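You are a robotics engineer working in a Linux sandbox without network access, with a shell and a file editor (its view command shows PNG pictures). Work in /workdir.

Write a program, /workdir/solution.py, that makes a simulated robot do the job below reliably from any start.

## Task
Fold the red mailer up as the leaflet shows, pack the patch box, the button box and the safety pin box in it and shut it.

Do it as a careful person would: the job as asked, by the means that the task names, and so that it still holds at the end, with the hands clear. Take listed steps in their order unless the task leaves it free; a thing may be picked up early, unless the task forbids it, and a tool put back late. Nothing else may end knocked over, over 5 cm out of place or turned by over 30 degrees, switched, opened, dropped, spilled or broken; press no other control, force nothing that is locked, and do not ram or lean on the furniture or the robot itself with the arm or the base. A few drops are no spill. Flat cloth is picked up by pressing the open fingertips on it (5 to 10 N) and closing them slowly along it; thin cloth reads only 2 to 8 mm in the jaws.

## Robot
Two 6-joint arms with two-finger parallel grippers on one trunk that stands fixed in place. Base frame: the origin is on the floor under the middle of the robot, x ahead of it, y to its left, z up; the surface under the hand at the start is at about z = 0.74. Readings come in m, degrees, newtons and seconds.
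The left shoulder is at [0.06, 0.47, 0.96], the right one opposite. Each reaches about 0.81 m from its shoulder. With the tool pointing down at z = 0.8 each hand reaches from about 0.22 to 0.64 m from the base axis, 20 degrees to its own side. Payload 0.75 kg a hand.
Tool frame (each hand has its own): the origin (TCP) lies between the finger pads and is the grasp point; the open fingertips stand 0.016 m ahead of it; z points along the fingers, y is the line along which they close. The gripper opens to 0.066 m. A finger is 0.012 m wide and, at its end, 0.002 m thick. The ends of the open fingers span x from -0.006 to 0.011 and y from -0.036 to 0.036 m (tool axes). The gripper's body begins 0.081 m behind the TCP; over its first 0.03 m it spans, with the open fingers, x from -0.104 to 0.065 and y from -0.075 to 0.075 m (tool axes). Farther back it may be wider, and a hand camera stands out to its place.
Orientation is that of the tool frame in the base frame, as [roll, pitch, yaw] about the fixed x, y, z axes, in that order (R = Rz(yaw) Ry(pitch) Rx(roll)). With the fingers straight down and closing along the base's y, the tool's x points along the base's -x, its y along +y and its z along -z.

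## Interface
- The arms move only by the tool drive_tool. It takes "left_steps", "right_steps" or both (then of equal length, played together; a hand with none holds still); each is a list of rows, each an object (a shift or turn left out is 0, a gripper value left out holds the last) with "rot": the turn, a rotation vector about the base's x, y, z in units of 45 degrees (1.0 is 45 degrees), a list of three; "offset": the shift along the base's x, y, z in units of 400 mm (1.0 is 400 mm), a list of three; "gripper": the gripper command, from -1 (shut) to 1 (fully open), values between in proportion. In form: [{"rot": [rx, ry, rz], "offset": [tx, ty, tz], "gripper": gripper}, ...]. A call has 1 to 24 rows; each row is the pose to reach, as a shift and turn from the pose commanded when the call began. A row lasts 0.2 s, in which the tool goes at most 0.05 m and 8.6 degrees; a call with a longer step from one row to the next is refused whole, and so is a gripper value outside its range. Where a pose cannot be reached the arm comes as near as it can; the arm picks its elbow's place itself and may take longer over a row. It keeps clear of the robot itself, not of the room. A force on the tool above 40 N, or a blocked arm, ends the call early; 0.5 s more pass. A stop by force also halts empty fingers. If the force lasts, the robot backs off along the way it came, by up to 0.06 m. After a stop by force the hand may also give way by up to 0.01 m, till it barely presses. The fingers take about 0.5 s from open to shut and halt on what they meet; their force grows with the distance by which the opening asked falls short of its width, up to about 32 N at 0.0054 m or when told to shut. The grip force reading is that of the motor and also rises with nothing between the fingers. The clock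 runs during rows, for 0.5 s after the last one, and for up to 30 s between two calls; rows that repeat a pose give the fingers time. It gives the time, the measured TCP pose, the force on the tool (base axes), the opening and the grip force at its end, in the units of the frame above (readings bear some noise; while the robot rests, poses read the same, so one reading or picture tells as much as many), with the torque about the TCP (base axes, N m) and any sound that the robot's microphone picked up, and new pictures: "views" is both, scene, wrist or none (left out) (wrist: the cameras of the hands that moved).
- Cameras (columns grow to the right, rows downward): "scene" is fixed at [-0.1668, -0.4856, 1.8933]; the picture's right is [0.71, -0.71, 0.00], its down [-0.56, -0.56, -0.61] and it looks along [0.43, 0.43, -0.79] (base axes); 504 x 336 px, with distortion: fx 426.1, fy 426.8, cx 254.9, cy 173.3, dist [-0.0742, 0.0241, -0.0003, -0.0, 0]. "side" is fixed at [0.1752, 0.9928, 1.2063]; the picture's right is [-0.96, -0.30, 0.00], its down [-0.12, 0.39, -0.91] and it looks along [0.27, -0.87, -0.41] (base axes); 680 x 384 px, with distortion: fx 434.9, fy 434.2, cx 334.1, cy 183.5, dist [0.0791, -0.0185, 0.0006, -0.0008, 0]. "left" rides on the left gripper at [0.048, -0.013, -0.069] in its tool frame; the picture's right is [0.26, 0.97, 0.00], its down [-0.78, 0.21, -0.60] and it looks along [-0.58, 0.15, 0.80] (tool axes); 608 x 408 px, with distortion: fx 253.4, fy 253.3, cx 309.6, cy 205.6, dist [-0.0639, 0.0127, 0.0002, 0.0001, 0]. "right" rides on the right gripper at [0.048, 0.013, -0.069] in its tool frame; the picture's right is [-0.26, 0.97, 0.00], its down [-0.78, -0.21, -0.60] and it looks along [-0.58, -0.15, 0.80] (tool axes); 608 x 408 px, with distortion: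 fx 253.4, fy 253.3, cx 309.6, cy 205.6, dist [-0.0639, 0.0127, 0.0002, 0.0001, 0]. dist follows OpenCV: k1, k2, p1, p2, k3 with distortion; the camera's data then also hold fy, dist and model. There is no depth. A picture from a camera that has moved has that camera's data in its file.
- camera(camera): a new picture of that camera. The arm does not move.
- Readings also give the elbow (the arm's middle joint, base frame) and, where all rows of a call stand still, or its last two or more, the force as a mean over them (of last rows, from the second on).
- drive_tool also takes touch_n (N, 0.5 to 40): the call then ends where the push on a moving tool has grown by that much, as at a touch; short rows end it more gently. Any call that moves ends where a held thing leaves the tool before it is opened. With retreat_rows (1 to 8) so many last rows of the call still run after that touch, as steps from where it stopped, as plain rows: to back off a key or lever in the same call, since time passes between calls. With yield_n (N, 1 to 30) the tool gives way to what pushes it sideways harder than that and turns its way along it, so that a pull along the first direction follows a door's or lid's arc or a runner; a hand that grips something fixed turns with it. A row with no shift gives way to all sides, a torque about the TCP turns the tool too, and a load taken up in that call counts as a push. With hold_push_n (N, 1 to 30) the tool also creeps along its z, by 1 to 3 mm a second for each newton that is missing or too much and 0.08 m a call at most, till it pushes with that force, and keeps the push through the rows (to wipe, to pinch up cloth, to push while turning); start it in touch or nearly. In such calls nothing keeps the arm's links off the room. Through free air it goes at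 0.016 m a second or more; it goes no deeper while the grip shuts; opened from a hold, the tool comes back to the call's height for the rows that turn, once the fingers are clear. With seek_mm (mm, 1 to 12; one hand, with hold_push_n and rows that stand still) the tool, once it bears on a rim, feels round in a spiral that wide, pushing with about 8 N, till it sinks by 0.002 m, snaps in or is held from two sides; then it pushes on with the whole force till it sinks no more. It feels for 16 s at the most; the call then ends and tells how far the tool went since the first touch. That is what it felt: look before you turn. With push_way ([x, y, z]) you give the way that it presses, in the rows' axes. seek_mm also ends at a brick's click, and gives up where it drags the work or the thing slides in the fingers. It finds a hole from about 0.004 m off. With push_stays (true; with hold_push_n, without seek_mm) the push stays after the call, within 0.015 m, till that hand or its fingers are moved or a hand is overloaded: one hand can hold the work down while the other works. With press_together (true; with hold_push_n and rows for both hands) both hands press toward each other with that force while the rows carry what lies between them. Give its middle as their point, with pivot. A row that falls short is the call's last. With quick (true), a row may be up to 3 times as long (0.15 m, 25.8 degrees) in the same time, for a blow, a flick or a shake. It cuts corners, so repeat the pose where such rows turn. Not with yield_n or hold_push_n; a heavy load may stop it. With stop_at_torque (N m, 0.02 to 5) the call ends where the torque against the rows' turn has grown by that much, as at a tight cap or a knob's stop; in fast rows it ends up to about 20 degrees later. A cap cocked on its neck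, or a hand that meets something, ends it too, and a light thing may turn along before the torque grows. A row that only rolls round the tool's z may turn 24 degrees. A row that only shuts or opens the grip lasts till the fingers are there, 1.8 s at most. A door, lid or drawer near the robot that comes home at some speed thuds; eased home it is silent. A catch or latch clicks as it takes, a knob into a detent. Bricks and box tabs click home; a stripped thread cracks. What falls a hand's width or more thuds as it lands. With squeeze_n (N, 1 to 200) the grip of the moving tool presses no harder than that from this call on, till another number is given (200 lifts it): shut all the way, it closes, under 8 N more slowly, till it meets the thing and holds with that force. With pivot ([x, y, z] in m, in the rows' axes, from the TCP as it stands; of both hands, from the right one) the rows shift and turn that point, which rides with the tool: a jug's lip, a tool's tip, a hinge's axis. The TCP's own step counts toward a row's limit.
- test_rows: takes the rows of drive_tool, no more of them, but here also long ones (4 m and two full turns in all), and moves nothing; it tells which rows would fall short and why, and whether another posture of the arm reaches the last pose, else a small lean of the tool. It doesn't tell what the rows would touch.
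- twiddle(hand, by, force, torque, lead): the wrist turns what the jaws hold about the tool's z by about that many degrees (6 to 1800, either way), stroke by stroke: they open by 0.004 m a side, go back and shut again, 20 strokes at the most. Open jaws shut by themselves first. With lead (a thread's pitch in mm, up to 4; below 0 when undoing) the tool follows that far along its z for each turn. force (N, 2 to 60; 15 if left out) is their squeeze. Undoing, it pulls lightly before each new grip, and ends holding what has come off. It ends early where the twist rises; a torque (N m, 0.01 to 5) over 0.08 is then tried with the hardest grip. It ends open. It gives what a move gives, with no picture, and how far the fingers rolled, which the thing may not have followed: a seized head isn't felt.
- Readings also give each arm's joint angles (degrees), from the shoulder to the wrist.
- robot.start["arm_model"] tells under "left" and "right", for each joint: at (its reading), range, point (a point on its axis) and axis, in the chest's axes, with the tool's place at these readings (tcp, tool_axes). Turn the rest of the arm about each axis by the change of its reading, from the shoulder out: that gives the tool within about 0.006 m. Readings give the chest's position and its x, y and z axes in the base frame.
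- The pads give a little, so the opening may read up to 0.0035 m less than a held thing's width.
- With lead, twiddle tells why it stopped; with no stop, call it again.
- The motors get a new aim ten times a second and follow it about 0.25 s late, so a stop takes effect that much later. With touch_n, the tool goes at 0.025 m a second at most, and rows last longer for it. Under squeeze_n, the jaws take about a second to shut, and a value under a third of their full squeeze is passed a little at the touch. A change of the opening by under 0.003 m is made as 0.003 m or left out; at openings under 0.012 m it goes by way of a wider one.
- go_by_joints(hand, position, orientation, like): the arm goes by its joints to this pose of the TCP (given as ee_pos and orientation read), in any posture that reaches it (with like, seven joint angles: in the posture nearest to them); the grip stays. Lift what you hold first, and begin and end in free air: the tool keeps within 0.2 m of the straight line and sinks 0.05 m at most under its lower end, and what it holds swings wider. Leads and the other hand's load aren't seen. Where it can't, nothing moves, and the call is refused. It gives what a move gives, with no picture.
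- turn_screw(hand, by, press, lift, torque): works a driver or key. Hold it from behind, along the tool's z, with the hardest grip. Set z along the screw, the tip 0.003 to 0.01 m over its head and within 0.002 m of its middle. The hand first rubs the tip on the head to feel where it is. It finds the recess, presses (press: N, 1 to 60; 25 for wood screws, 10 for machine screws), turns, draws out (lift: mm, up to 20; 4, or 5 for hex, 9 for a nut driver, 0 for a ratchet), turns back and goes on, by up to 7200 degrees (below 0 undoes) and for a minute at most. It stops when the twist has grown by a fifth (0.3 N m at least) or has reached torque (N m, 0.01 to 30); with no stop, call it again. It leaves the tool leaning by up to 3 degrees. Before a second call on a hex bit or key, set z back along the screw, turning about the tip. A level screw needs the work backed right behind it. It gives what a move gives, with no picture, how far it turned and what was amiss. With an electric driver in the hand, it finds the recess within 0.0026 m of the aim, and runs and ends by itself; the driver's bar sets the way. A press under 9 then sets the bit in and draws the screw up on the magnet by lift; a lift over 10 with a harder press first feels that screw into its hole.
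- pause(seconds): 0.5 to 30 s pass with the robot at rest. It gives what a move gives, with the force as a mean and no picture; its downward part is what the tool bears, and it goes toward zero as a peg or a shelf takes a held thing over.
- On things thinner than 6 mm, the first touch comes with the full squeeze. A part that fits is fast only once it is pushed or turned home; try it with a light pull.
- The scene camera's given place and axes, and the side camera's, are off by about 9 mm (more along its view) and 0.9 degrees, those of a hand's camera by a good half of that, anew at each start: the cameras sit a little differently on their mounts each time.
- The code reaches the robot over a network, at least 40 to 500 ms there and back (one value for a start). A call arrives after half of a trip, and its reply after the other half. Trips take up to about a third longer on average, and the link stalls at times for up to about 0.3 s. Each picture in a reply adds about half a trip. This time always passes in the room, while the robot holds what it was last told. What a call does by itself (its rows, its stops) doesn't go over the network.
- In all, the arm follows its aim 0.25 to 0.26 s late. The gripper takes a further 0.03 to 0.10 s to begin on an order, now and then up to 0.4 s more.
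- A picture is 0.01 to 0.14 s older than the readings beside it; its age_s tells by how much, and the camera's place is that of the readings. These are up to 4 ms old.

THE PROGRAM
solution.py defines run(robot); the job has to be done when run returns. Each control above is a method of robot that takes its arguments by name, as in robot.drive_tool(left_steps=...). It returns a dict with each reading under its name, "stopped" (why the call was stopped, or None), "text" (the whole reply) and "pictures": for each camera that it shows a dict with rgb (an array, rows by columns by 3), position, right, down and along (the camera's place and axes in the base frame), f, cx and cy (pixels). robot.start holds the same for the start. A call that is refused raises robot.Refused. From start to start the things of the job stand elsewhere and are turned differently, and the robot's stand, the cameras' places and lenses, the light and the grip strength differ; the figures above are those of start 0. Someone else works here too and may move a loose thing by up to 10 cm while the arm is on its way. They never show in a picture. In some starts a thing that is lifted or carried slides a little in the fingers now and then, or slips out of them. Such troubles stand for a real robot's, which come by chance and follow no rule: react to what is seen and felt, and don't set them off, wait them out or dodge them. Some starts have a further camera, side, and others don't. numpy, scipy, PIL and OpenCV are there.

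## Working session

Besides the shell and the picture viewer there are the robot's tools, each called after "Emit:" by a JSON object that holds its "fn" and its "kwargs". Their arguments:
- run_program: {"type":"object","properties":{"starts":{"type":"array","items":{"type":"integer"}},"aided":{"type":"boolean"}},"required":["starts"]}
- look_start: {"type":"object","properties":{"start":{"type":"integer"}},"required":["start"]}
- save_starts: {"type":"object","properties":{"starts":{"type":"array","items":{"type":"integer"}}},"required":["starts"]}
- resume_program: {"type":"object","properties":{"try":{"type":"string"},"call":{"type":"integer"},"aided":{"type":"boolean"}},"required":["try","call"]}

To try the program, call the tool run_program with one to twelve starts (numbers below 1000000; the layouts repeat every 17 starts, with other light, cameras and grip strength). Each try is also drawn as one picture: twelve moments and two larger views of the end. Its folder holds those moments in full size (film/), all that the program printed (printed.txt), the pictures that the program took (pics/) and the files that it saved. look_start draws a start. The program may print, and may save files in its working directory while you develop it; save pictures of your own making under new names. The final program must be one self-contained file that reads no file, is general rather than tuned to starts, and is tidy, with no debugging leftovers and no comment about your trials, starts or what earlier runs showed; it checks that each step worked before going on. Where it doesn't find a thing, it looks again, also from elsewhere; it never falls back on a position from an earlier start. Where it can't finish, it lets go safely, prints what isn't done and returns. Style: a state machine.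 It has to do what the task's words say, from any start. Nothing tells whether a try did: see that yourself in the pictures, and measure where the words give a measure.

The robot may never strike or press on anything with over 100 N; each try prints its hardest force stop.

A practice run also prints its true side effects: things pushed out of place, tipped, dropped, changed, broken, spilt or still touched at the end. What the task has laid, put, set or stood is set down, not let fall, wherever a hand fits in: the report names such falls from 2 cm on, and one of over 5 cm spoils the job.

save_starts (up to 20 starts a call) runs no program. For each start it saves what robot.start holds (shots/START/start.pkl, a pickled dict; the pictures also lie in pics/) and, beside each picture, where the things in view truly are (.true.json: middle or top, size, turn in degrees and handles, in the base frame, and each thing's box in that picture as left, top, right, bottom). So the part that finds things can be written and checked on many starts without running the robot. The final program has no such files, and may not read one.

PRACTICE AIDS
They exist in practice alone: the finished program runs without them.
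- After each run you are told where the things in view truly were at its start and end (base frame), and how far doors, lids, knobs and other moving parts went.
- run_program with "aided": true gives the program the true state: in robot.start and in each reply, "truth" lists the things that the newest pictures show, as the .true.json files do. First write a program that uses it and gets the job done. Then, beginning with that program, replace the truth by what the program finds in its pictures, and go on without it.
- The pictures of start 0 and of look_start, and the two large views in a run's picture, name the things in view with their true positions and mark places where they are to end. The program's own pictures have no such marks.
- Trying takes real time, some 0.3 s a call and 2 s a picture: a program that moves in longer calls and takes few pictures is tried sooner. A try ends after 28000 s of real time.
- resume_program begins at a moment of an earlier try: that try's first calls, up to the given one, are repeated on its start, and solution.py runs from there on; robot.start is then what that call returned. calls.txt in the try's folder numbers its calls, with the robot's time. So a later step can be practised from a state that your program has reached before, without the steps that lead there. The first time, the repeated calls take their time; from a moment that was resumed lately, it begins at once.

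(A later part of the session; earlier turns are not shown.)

```bash
cd /workdir && ls && wc -l src/* && cat mk.sh
```

```text
__pycache__
b.sh
bias.py
body.py
body_keep.py
cal.py
chk.py
core.py
cq.py
dev.py
dev2.py
dry.py
dry.sh
dry1.py
dryf.py
ds.py
ed.py
exp_cal.py
exp_job.py
gf.py
keep_front.py
kin.py
lab.py
lg.py
lib0.py
mk.sh
mock.py
mont.py
o.sh
old
pics
pin.py
probe.py
runs
sheet.py
shots
solution.py
src
start0
t1.py
t10.py
t11.py
t12.py
t2.py
t3.py
t4.py
t5.py
t6.py
t7.py
t8.py
t9.py
tb.py
tb2.py
tq.py
up.py
v
vis.py
  159 src/a_geometry.py
  211 src/b1_vision.py
  249 src/b2_models.py
  324 src/c_arm.py
  214 src/d_bench.py
  401 src/e_folds.py
  238 src/f_boxes.py
   79 src/g_job.py
 1875 total
#!/bin/bash
# mk.sh [run call [state]] : dev build (STOP env = state name at which to stop); mk.sh final : the real program
cd /workdir; for f in src/*.py; do cat $f; echo; echo; done | sed -e :a -e '/^\n*$/{$d;N;ba' -e '}' | cat -s | python3 -c "
import sys,re
s=sys.stdin.read(); s=re.sub(r'\n\n(def |class )',r'\n\n\n\1',s); s=re.sub(r'(\n +\S[^\n]*\n)\n([A-Z_]+[A-Z_, ]* = )',r'\1\n\n\2',s); sys.stdout.write(s)" > core.py
if [ "$1" = final ]; then cp core.py solution.py; else
R=None; [ -n "$1" ] && R="('$1',$2)"
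{ cat core.py; echo "RESUME=$R; START=${3:-None}; STOP='$STOP'"; cat dev2.py; [ -f extra.py ] && cat extra.py; } > solution.py; fi
python3 -c "import solution"
```

```bash
cd /workdir && cat src/a_geometry.py src/c_arm.py
```

```text
"""Folds a roll-end mailer, packs three small boxes into it and shuts it.

Lengths are in metres and angles in degrees, except in the mailer's own frame, which is in
millimetres: X from the front wall toward the lid, Y to the left, Z up from the table.
"""
import collections
import copy
import itertools
import math
import re

import cv2
import numpy as np
from scipy.optimize import least_squares
from scipy.spatial.transform import Rotation

A = np.array
EX, EY, EZ = np.eye(3)
TABLE = 0.74
CARD = 0.003
CELL = 0.004
GRID = np.stack(np.meshgrid(np.arange(0.15, 0.9, CELL), np.arange(-0.6, 0.8, CELL), indexing='ij'), -1)
CELLS = np.dstack([GRID, np.full(GRID.shape[:2], TABLE)])


class Trouble(Exception):
    """A step did not work and cannot be put right."""


class Stopped(Exception):
    """A move of this arm ended early."""

    def __init__(self, arm, why):
        super().__init__(why)
        self.arm = arm


def unit(v):
    v = A(v, float)
    return v / np.linalg.norm(v)


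def rotm(v):
    return cv2.Rodrigues(A(v, float))[0]


def rotv(R):
    return Rotation.from_matrix(R).as_rotvec()


def rot(axis, deg):
    return rotm(unit(axis) * math.radians(deg))


def rz(deg):
    return rot(EZ, deg)


def cosd(a):
    return math.cos(math.radians(a))


def sind(a):
    return math.sin(math.radians(a))


def wrap(a, period=360):
    return (a + period / 2) % period - period / 2


def turn_between(R0, R1):
    return math.degrees(np.linalg.norm(rotv(R1 @ R0.T)))


def aim(azimuth, tilt, roll=0):
    """Axes of a hand whose fingers lean by tilt from straight down toward azimuth.

    With no roll the fingers lie side by side and the hand's camera is beneath them; a roll of 90
    puts one finger under the other and the camera on the left."""
    return rz(azimuth) @ rot(EY, -tilt) @ np.diag([-1.0, 1.0, -1.0]) @ rz(roll)


def arc(cx, cy, r, a0, a1):
    return [(cx + r * cosd(a), cy + r * sind(a)) for a in np.linspace(a0, a1, 5)]


def make_panels():
    """name: (parent, point on the crease, its axis, outline), all as the blank lies flat."""
    panels = {}

    def add(name, parent, pivot, axis, outline):
        poly = A(outline, float) / 1000
        if cv2.contourArea(poly.astype('float32'), True) < 0:
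            poly = poly[::-1]
        panels[name] = (parent, A([*pivot, 1.5]) / 1000, A(axis, float), poly)

    add('base', None, (0, 0), EZ, [(-59, -98.3), (59, -98.3), (59, 98.3), (-59, 98.3)])
    add('front', 'base', (-59, 0), EY,
        [(-59, -95), (-59, 95), (-132, 95)] + arc(-132, 0, 10, 90, -90) + [(-132, -95)])
    add('back', 'base', (59, 0), -EY, [(59, -95), (59, 95), (132.2, 95), (132.2, -95)])
    add('lid', 'back', (132.2, 0), -EY, [(132.2, -87.2), (132.2, 87.2), (247, 87.2), (247, -87.2)])
    add('tuck', 'lid', (247, 0), -EY,
        [(247, -82.3), (247, 82.3)] + arc(294.7, 64.3, 18, 90, 0) + arc(294.7, -64.3, 18, 0, -90))
    ear = [(62, 95), (130, 95), (127.5, 125), (114, 149.8), (62, 149.8)]
    wing = [(134, 87.2), (239.5, 87.2), (217, 151), (183, 151), (170, 142), (159.7, 133),
            (147.7, 119.4), (138.3, 104)]
    for side, s in (('l', 1), ('r', -1)):
        for name, parent, y, k, outline in (
                ('fe', 'front', 95, -1, ear), ('be', 'back', 95, 1, ear), ('w', 'lid', 87.2, 1, wing),
                ('o', 'base', 98.3, 1, [(-60.2, 98.3), (60.2, 98.3), (60.2, 171.3), (-60.2, 171.3)]),
                ('t', side + 'o', 171.3, 1, [(-57, 171.3), (57, 171.3), (57, 178.2), (-57, 178.2)]),
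                ('i', side + 't', 178.2, 1, [(-56, 178.2), (56, 178.2), (53.2, 248.5), (-53.2, 248.5)])):
            add(side + name, parent, (0, s * y), s * EX, [(k * u, s * v) for u, v in outline])
    return panels


PANELS = make_panels()


def panel_frames(angles):
    """name: (R, t), which take a panel from the flat blank to its place at these crease angles."""
    frames = {}
    for name, (parent, pivot, axis, _) in PANELS.items():
        if parent is None:
            frames[name] = (np.eye(3), np.zeros(3))
        else:
            R = rot(axis, angles.get(name, 0.0))
            Rp, tp = frames[parent]
            frames[name] = (Rp @ R, tp + Rp @ (pivot - R @ pivot))
    return frames


def on(panel, point, angles):
    """Where a point of the flat blank comes to lie when it goes with this panel."""
    R, t = panel_frames(angles)[panel]
    return R @ A(point, float) + t * 1000


class Place:
    """Where the mailer's base lies on the table."""

    def __init__(self, x, y, yaw):
        self.x, self.y, self.yaw = x, y, yaw
        self.R, self.t = rz(yaw), A([x, y, TABLE])

    def at(self, *mm):
        return self.t + self.R @ np.ravel(mm) / 1000

    def local(self, p):
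        return (A(p) - self.t) @ self.R * 1000

    def toward(self, other, share, turn=None):
        return Place(*(self.t + (other.t - self.t) * share)[:2],
                     self.yaw + wrap(other.yaw - self.yaw) * (share if turn is None else turn))

    def near(self, other, metres, degrees):
        return np.linalg.norm(self.t - other.t) < metres and abs(wrap(self.yaw - other.yaw)) < degrees


PLAY = A([0.19, 0.47, 0.42, 0.2, 0.21, 0.22])
PLAY_PER_LOAD = A([0, 0.09, 0, 0, 0, 0])
SAG_PER_LOAD = A([0, 0.205, 0.09, 0.68, 0.38, 0])
GIVE = A([0.44, 0.2, 0.2, 0.7, 0.42, 2.0])
TIP_IN_TOOL = A([0.0033, 0, 0.0162])
UPPER_ARM, FOREARM, HAND = A([0.05955, 0, 0.3]), 0.3, 0.1997
OPEN = 0.066


def flipped(q):
    """The joint angles that give the same pose with the wrist bent the other way."""
    return wrap(q * [1, 1, 1, 1, -1, 1] + [0, 0, 0, 180, 0, 180])


class SceneCamera:
    """The fixed camera and the correction found for its place."""

    side, slack, blur = 'scene', (0.0012, 0.0006), (3e-4, 2e-4)
    doubts = A([0.01] * 3 + [0.015] * 3)

    def __init__(self, start):
        view = View(start['pictures']['scene'])
        self.given = self.t, self.R = view.t, view.R
        self.sights = []

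    def adjust(self, v):
        self.t, self.R = self.given[0] + v[:3], rotm(v[3:]) @ self.given[1]
        return []

    def camera(self, q=None):
        return self.t, self.R


class Arm:
    """One arm: its kinematics, the corrections found for them, its readings and its last command.

    The tip frame has the tool's axes and lies midway between the very ends of the fingers."""

    slack, blur = (0.0007, 0.003), (3e-4, 1e-3)
    doubts = A([0.7, 0.7, 0.8, 2.0, 2.0, 4.0] + [0.002] * 3 + [0.005] * 3 + [0.01] * 3)

    def __init__(self, side, start):
        self.side, self.s = side, 1 if side == 'left' else -1
        model = start['arm_model'][side]
        self.shoulder = A(model['point'][1]) + A(start['chest position']).round(3)
        self.limits = np.delete(A(model['range']), 2, 0)
        self.offsets, self.shift = np.zeros(6), np.zeros(3)
        self.read(start)
        view = View(start['pictures'][side])
        p, R = self.forward(self.q)
        self.lens_R, self.lens_t = R.T @ view.R, R.T @ (view.t - p)
        self.lens_given = self.lens_R, self.lens_t
        self.tip_R, self.tip_t = self.lens_R.T, self.lens_R.T @ (TIP_IN_TOOL - self.lens_t)
        self.grip, self.push = OPEN, np.zeros(3)
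        self.command, self.aim, self.way, self.trim = (p, R), self.q.copy(), np.zeros(6), np.zeros(6)
        self.goal = self.tip()
        self.sights, self.finger_fits = [], []

    def adjust(self, v):
        """Takes these corrections, and gives how badly the fingertips that were seen would then sit on the hand."""
        self.offsets, self.shift = v[:6], v[6:9]
        self.lens_t, self.lens_R = self.lens_given[1] + v[9:12], rotm(v[12:]) @ self.lens_given[0]
        return (self.lens_t + self.lens_R @ self.tip_t - TIP_IN_TOOL) / 0.0005 if self.finger_fits else []

    def chain(self, q):
        R1 = rz(-self.s * q[0])
        R2 = R1 @ rot(EY, q[1])
        R3 = R2 @ rot(EY, q[2])
        R4 = R3 @ rz(-self.s * q[3])
        R = R4 @ rot(EY, q[4]) @ rz(-self.s * q[5])
        elbow = self.shoulder + R2 @ UPPER_ARM
        wrist = elbow + R3[:, 2] * FOREARM
        axes = A([-self.s * EZ, R1[:, 1], R1[:, 1], -self.s * R3[:, 2], R4[:, 1], -self.s * R[:, 2]])
        return A([self.shoulder, self.shoulder, elbow, wrist, wrist, wrist]), axes, wrist + R[:, 2] * HAND, R

    def forward(self, q):
        return self.chain(q)[2:]

    def jacobian(self, q):
        points, axes, p, _ = self.chain(q)
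        return np.vstack([np.cross(axes, p - points).T, axes.T]) * math.radians(1)

    def inverse(self, p, R, like=None):
        """Joint angles for a pose of the tool: with the wrist bent down, or nearest to the angles `like`."""
        w = p - R[:, 2] * HAND - self.shoulder
        a, b, d = np.linalg.norm(UPPER_ARM), FOREARM, np.linalg.norm(w)
        if d > a + b:
            return None
        azimuth = math.degrees(math.atan2(w[1], w[0]))
        upper = math.degrees(math.acos(w[2] / d) - math.acos((a * a + d * d - b * b) / (2 * a * d)))
        bend = 180 - math.degrees(math.acos((a * a + b * b - d * d) / (2 * a * b)))
        kink = math.degrees(math.atan2(UPPER_ARM[0], UPPER_ARM[2]))
        M = (rz(azimuth) @ rot(EY, upper + bend)).T @ R
        wrist = np.degrees([math.atan2(M[1, 2], M[0, 2]), math.acos(np.clip(M[2, 2], -1, 1)),
                            math.atan2(M[2, 1], -M[2, 0])])
        q = A([-self.s * azimuth, upper - kink, bend + kink,
               -self.s * wrist[0], wrist[1], -self.s * wrist[2]])
        if like is None:
            return q
        ways = [like + wrap(v - like) for v in (q, flipped(q))]
        return min(ways, key=lambda v: abs(v - like).sum())

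    def read(self, reply):
        """Takes in a reply; the joint angles are sharpened by the finer reading of the tool's pose."""
        q = np.delete(A(reply[self.side + '_joint angles'], float), 2)
        seen = Rotation.from_euler('xyz', reply[self.side + '_orientation'], degrees=True).as_matrix()
        p, R = self.forward(q)
        weight = np.repeat([1 / 1e-4, 1 / 7e-4], 3)
        J = self.jacobian(q) * weight[:, None]
        miss = np.append(A(reply[self.side + '_ee_pos']) - p, rotv(seen @ R.T)) * weight
        self.q = q + np.linalg.solve(J.T @ J + np.eye(6) / 0.04 ** 2, J.T @ miss)
        self.width, self.squeeze = reply[self.side + '_width'], reply[self.side + '_grip_force']
        self.force = A(reply[self.side + '_contact_force'])

    def camera(self, q=None):
        p, R = self.forward((self.q if q is None else q) + self.offsets)
        return p + self.shift + R @ self.lens_t, R @ self.lens_R

    def tip(self, q=None):
        p, R = self.camera(q)
        return p + R @ self.tip_t, R @ self.tip_R

    def solve(self, p, R, like=None):
        """The joint readings at which the tip frame truly has this pose, or None."""
        tool = R @ self.tip_R.T @ self.lens_R.T
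        q = self.inverse(p - R @ self.tip_R.T @ self.tip_t - tool @ self.lens_t - self.shift, tool, like)
        if q is None:
            return None
        q = q - self.offsets
        return q if np.all(q > self.limits[:, 0] + 2) and np.all(q < self.limits[:, 1] - 1.5) else None

    def loads(self, q):
        """The torques that the arm's own weight puts on its joints."""
        points, axes, p, R = self.chain(q)
        shoulder, elbow, wrist = points[1:4]
        masses = ((0.8, shoulder + (elbow - shoulder) * 0.7), (0.32, elbow + (wrist - elbow) * 0.35),
                  (0.42, elbow + (wrist - elbow) * 0.85), (0.115, wrist + R[:, 2] * 0.045),
                  (0.6, p + R @ A([-0.02, 0, -0.1])))
        return A([sum(axes[j] @ np.cross(c - points[j], -9.81 * m * EZ) for m, c in masses[max(j - 1, 0):])
                  for j in range(6)])

    def give(self, q, push):
        """How far the soft joints must be commanded beyond q for the fingertips to push with this force."""
        points, axes, p, R = self.chain(q)
        return GIVE * (np.cross(axes, p + R @ TIP_IN_TOOL - points) @ push)

    def lead(self, q):
        """The tool pose to command so that the joints, which sag and trail by their friction, come to q.

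        The shoulder of a hand that bears down is always led downward, lest the hand lose its hold."""
        change = q - self.aim
        moves = abs(change) > 0.04
        self.trim = np.where(moves & (change * self.way < 0), 0, self.trim)
        self.way = np.where(moves, np.sign(change), self.way)
        if self.push[2] < -7:
            self.way[1] = 1
        self.aim = np.where(moves, q, self.aim)
        load = self.loads(q)
        return self.forward(q + (PLAY + PLAY_PER_LOAD * abs(load)) * self.way - SAG_PER_LOAD * load + self.trim)

    def correct(self):
        """Has the next command take out what the joints of a hand in free air are still short of."""
        q = self.solve(*self.goal, self.aim)
        miss = q - self.q
        off = abs(miss) > 0.07
        self.trim = np.where(off, np.where(miss * self.way > 0, self.trim + miss, 0), self.trim)
        self.way, self.aim = np.where(off, np.sign(miss), self.way), q

    def reaches(self, poses):
        """Whether the hand can go through these poses in turn, away from its limits, the stand and the leaflet."""
        q = None
        for p, R, *_ in poses:
            q = self.solve(p, R, q)
            if q is None or q[1] > 64 or q[2] < 28 or abs(q[4]) < 12 or abs(q[5]) > 166:
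                return False
            x, _, z = (p + HAND_POINTS @ R.T).T
            if np.any((x < 0.2) & (z < 0.845)) or np.any(x > 0.61 + 0.3 * (z - TABLE)):
                return False
        return True

    def find_fingers(self, view):
        """Finds where the fingertips lie before the hand's camera."""
        fit = fit_pose(view, self.tip_R, self.tip_t, lambda eye: finger_edges(self.width), finger_on_light,
                       (40, 25, 12, 6, 3), (0.005, 0.01))
        if fit and fit['hits'] > 55:
            self.finger_fits.append(np.append(fit['t'], rotv(fit['R'] @ self.lens_given[0])))
            usual = np.median(self.finger_fits, 0)
            self.tip_R, self.tip_t = rotm(usual[3:]) @ self.lens_given[0].T, usual[:3]
            self.goal = self.tip(self.aim)


def calibrate(eyes, places):
    """Fits joint offsets, camera mounts and the blank's places to all sights of the flat blank.

    Gives the places and by how much the sights still disagree."""
    cuts = np.cumsum([len(eye.doubts) for eye in eyes])

    def shifted(x):
        return [Place(p.x + dx / 100, p.y + dy / 100, p.yaw + turn)
                for p, (dx, dy, turn) in zip(places, x[cuts[-1]:].reshape(-1, 3))]

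    def misses(x):
        moved, out = shifted(x), [x[:cuts[-1]], x[cuts[-1]:] / 10]
        for eye, v in zip(eyes, np.split(x, cuts)):
            out.append(eye.adjust(v * eye.doubts))
            for q, index, fit, root in eye.sights:
                t, R = eye.camera(q)
                dR = R.T @ moved[index].R @ fit['R'].T
                out.append(root @ np.append(R.T @ (moved[index].t - t) - dR @ fit['t'], rotv(dR)))
        return np.concatenate(out)

    best = least_squares(misses, np.zeros(cuts[-1] + 3 * len(places)), loss='soft_l1', f_scale=2, max_nfev=100)
    return shifted(best.x), math.sqrt(np.mean(misses(best.x)[len(best.x):] ** 2))


def sight(eye, q, view, place, index):
    """Notes how this camera sees the flat blank, for the calibration."""
    fit = fit_blank(view, place)
    if fit:
        spread = np.linalg.inv(fit['info']) * 0.8 ** 2 + np.diag(np.repeat(eye.blur, 3) ** 2)
        eye.sights.append((q, index, fit, np.linalg.cholesky(np.linalg.inv(spread)).T))
    return fit


def hand_points(gap):
    """Points on the fingers and the body of a hand, in its tip frame."""
    points = [(x, s * (gap * 500 + y), -d) for d in range(0, 98, 6) for s in (1, -1)
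              for x in np.linspace(-4.9 - 0.357 * d, 4.9 + 0.205 * d, 5) for y in (0.097 * d, 2.3 + 0.415 * d)]
    for low, high in (((-32, -77, -127), (32, 77, -97)), ((-104, -22, -150), (-30, 22, -97)),
                      ((32, -28, -115), (65, 28, -85))):
        points += itertools.product(*(np.linspace(a, b, (b - a) // 9 + 2) for a, b in zip(low, high)))
    return A(points) / 1000


HAND_POINTS = hand_points(OPEN)


class Rig:
    """Both arms, moved along paths of their true fingertips."""

    def __init__(self, robot):
        self.robot = robot
        self.left, self.right = Arm('left', robot.start), Arm('right', robot.start)
        self.arms = (self.left, self.right)
        self.clicks = 0

    def take(self, reply):
        for arm in self.arms:
            arm.read(reply)
        self.clicks += sum(line.count('click') for line in reply['text'].split('\n') if 'heard' in line)
        return reply

    def wait(self, seconds):
        self.take(self.robot.pause(seconds=seconds))

    def look(self, *eyes):
        self.wait(0.5)
        views = [View(self.robot.camera(camera=eye.side)['pictures'][eye.side]) for eye in eyes]
        for eye, view in zip(eyes, views):
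            (view.t, view.R), view.slack = eye.camera(), eye.slack
        return views

    def move(self, arm, *path, step=0.025, turn=6.0, carrying=False, **options):
        """Goes through waypoints (point, axes, opening, push); None keeps a value, and no push is none."""
        rows, last = [], (*arm.goal, arm.grip, arm.push)
        for leg, point in enumerate(path, 1):
            p0, R0, grip0, push0 = last
            p, R, grip, push = last = [old if new is None else new for new, old in zip((*point, np.zeros(3)), last)]
            count = math.ceil(max(1, np.linalg.norm(p - p0) / step, turn_between(R0, R) / turn,
                                  np.linalg.norm(push - push0) / 6) - 1e-3)
            shares = np.arange(1, count + 1) / count
            if leg == len(path):
                shares = np.append(shares[:-1], 1 - A([0.45, 0.15, 0]) / count)
            for s in shares:
                pose = p0 + (p - p0) * s, rotm(rotv(R @ R0.T) * s) @ R0
                q = arm.solve(*pose, rows[-1][1] if rows else arm.aim)
                if q is None:
                    raise Stopped(arm, f'the {arm.side} hand cannot reach {pose[0].round(3)}')
                rows.append((pose, q, grip0 + (grip - grip0) * s, push0 + (push - push0) * s))
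        first, size = 0, math.ceil(len(rows) / math.ceil(len(rows) / 24))
        while first < len(rows):
            (p0, R0), steps = arm.command, []
            for arm.goal, q, arm.grip, arm.push in rows[first:first + size]:
                arm.command = p, R = self.within_row(arm.command, arm.lead(q + arm.give(q, arm.push)))
                steps.append(dict(offset=((p - p0) / 0.4).tolist(), rot=(rotv(R @ R0.T) / math.radians(45)).tolist(),
                                  gripper=float(np.clip(2 * arm.grip / OPEN - 1, -1, 1))))
            reply = self.take(self.robot.drive_tool(**{arm.side + '_steps': steps}, **options))
            if not reply['stopped'] and 'short by' not in reply['text']:
                first += size
                continue
            row = re.search(r'row (\d+).*held thing', reply['stopped'] or '')
            self.jump(arm, arm.tip(), arm.q)
            if carrying or not row:
                raise Stopped(arm, reply['stopped'] or f'the {arm.side} hand fell short')
            first = min(first + int(row.group(1)), len(rows) - 1)

    @staticmethod
    def within_row(old, new):
        share = min(1, 0.049 / (np.linalg.norm(new[0] - old[0]) + 1e-9),
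                    8.5 / (turn_between(old[1], new[1]) + 1e-9))
        return old[0] + (new[0] - old[0]) * share, rotm(rotv(new[1] @ old[1].T) * share) @ old[1]

    def jump(self, arm, pose, like=None):
        """Goes by the joints through free air; afterwards the commanded pose is known exactly."""
        q = arm.solve(*pose[:2], like)
        if q is None:
            raise Trouble(f'the {arm.side} hand cannot reach {pose[0].round(3)}')
        arm.aim, arm.trim = arm.q.copy(), np.zeros(6)
        arm.command = tool, axes = arm.lead(q)
        self.take(self.robot.go_by_joints(
            hand=arm.side, position=tool.tolist(), like=np.insert(q, 2, 0).tolist(),
            orientation=Rotation.from_matrix(axes).as_euler('xyz', degrees=True).tolist()))
        arm.goal, arm.push = tuple(pose[:2]), np.zeros(3)

    def settle(self, arm):
        """Takes out what is left of the error of a hand that hangs in free air."""
        for _ in range(3):
            p, R = arm.tip()
            if np.linalg.norm(p - arm.goal[0]) < 0.001 and turn_between(R, arm.goal[1]) < 1.2:
                return
            arm.correct()
            self.move(arm, (None, None, None))
```

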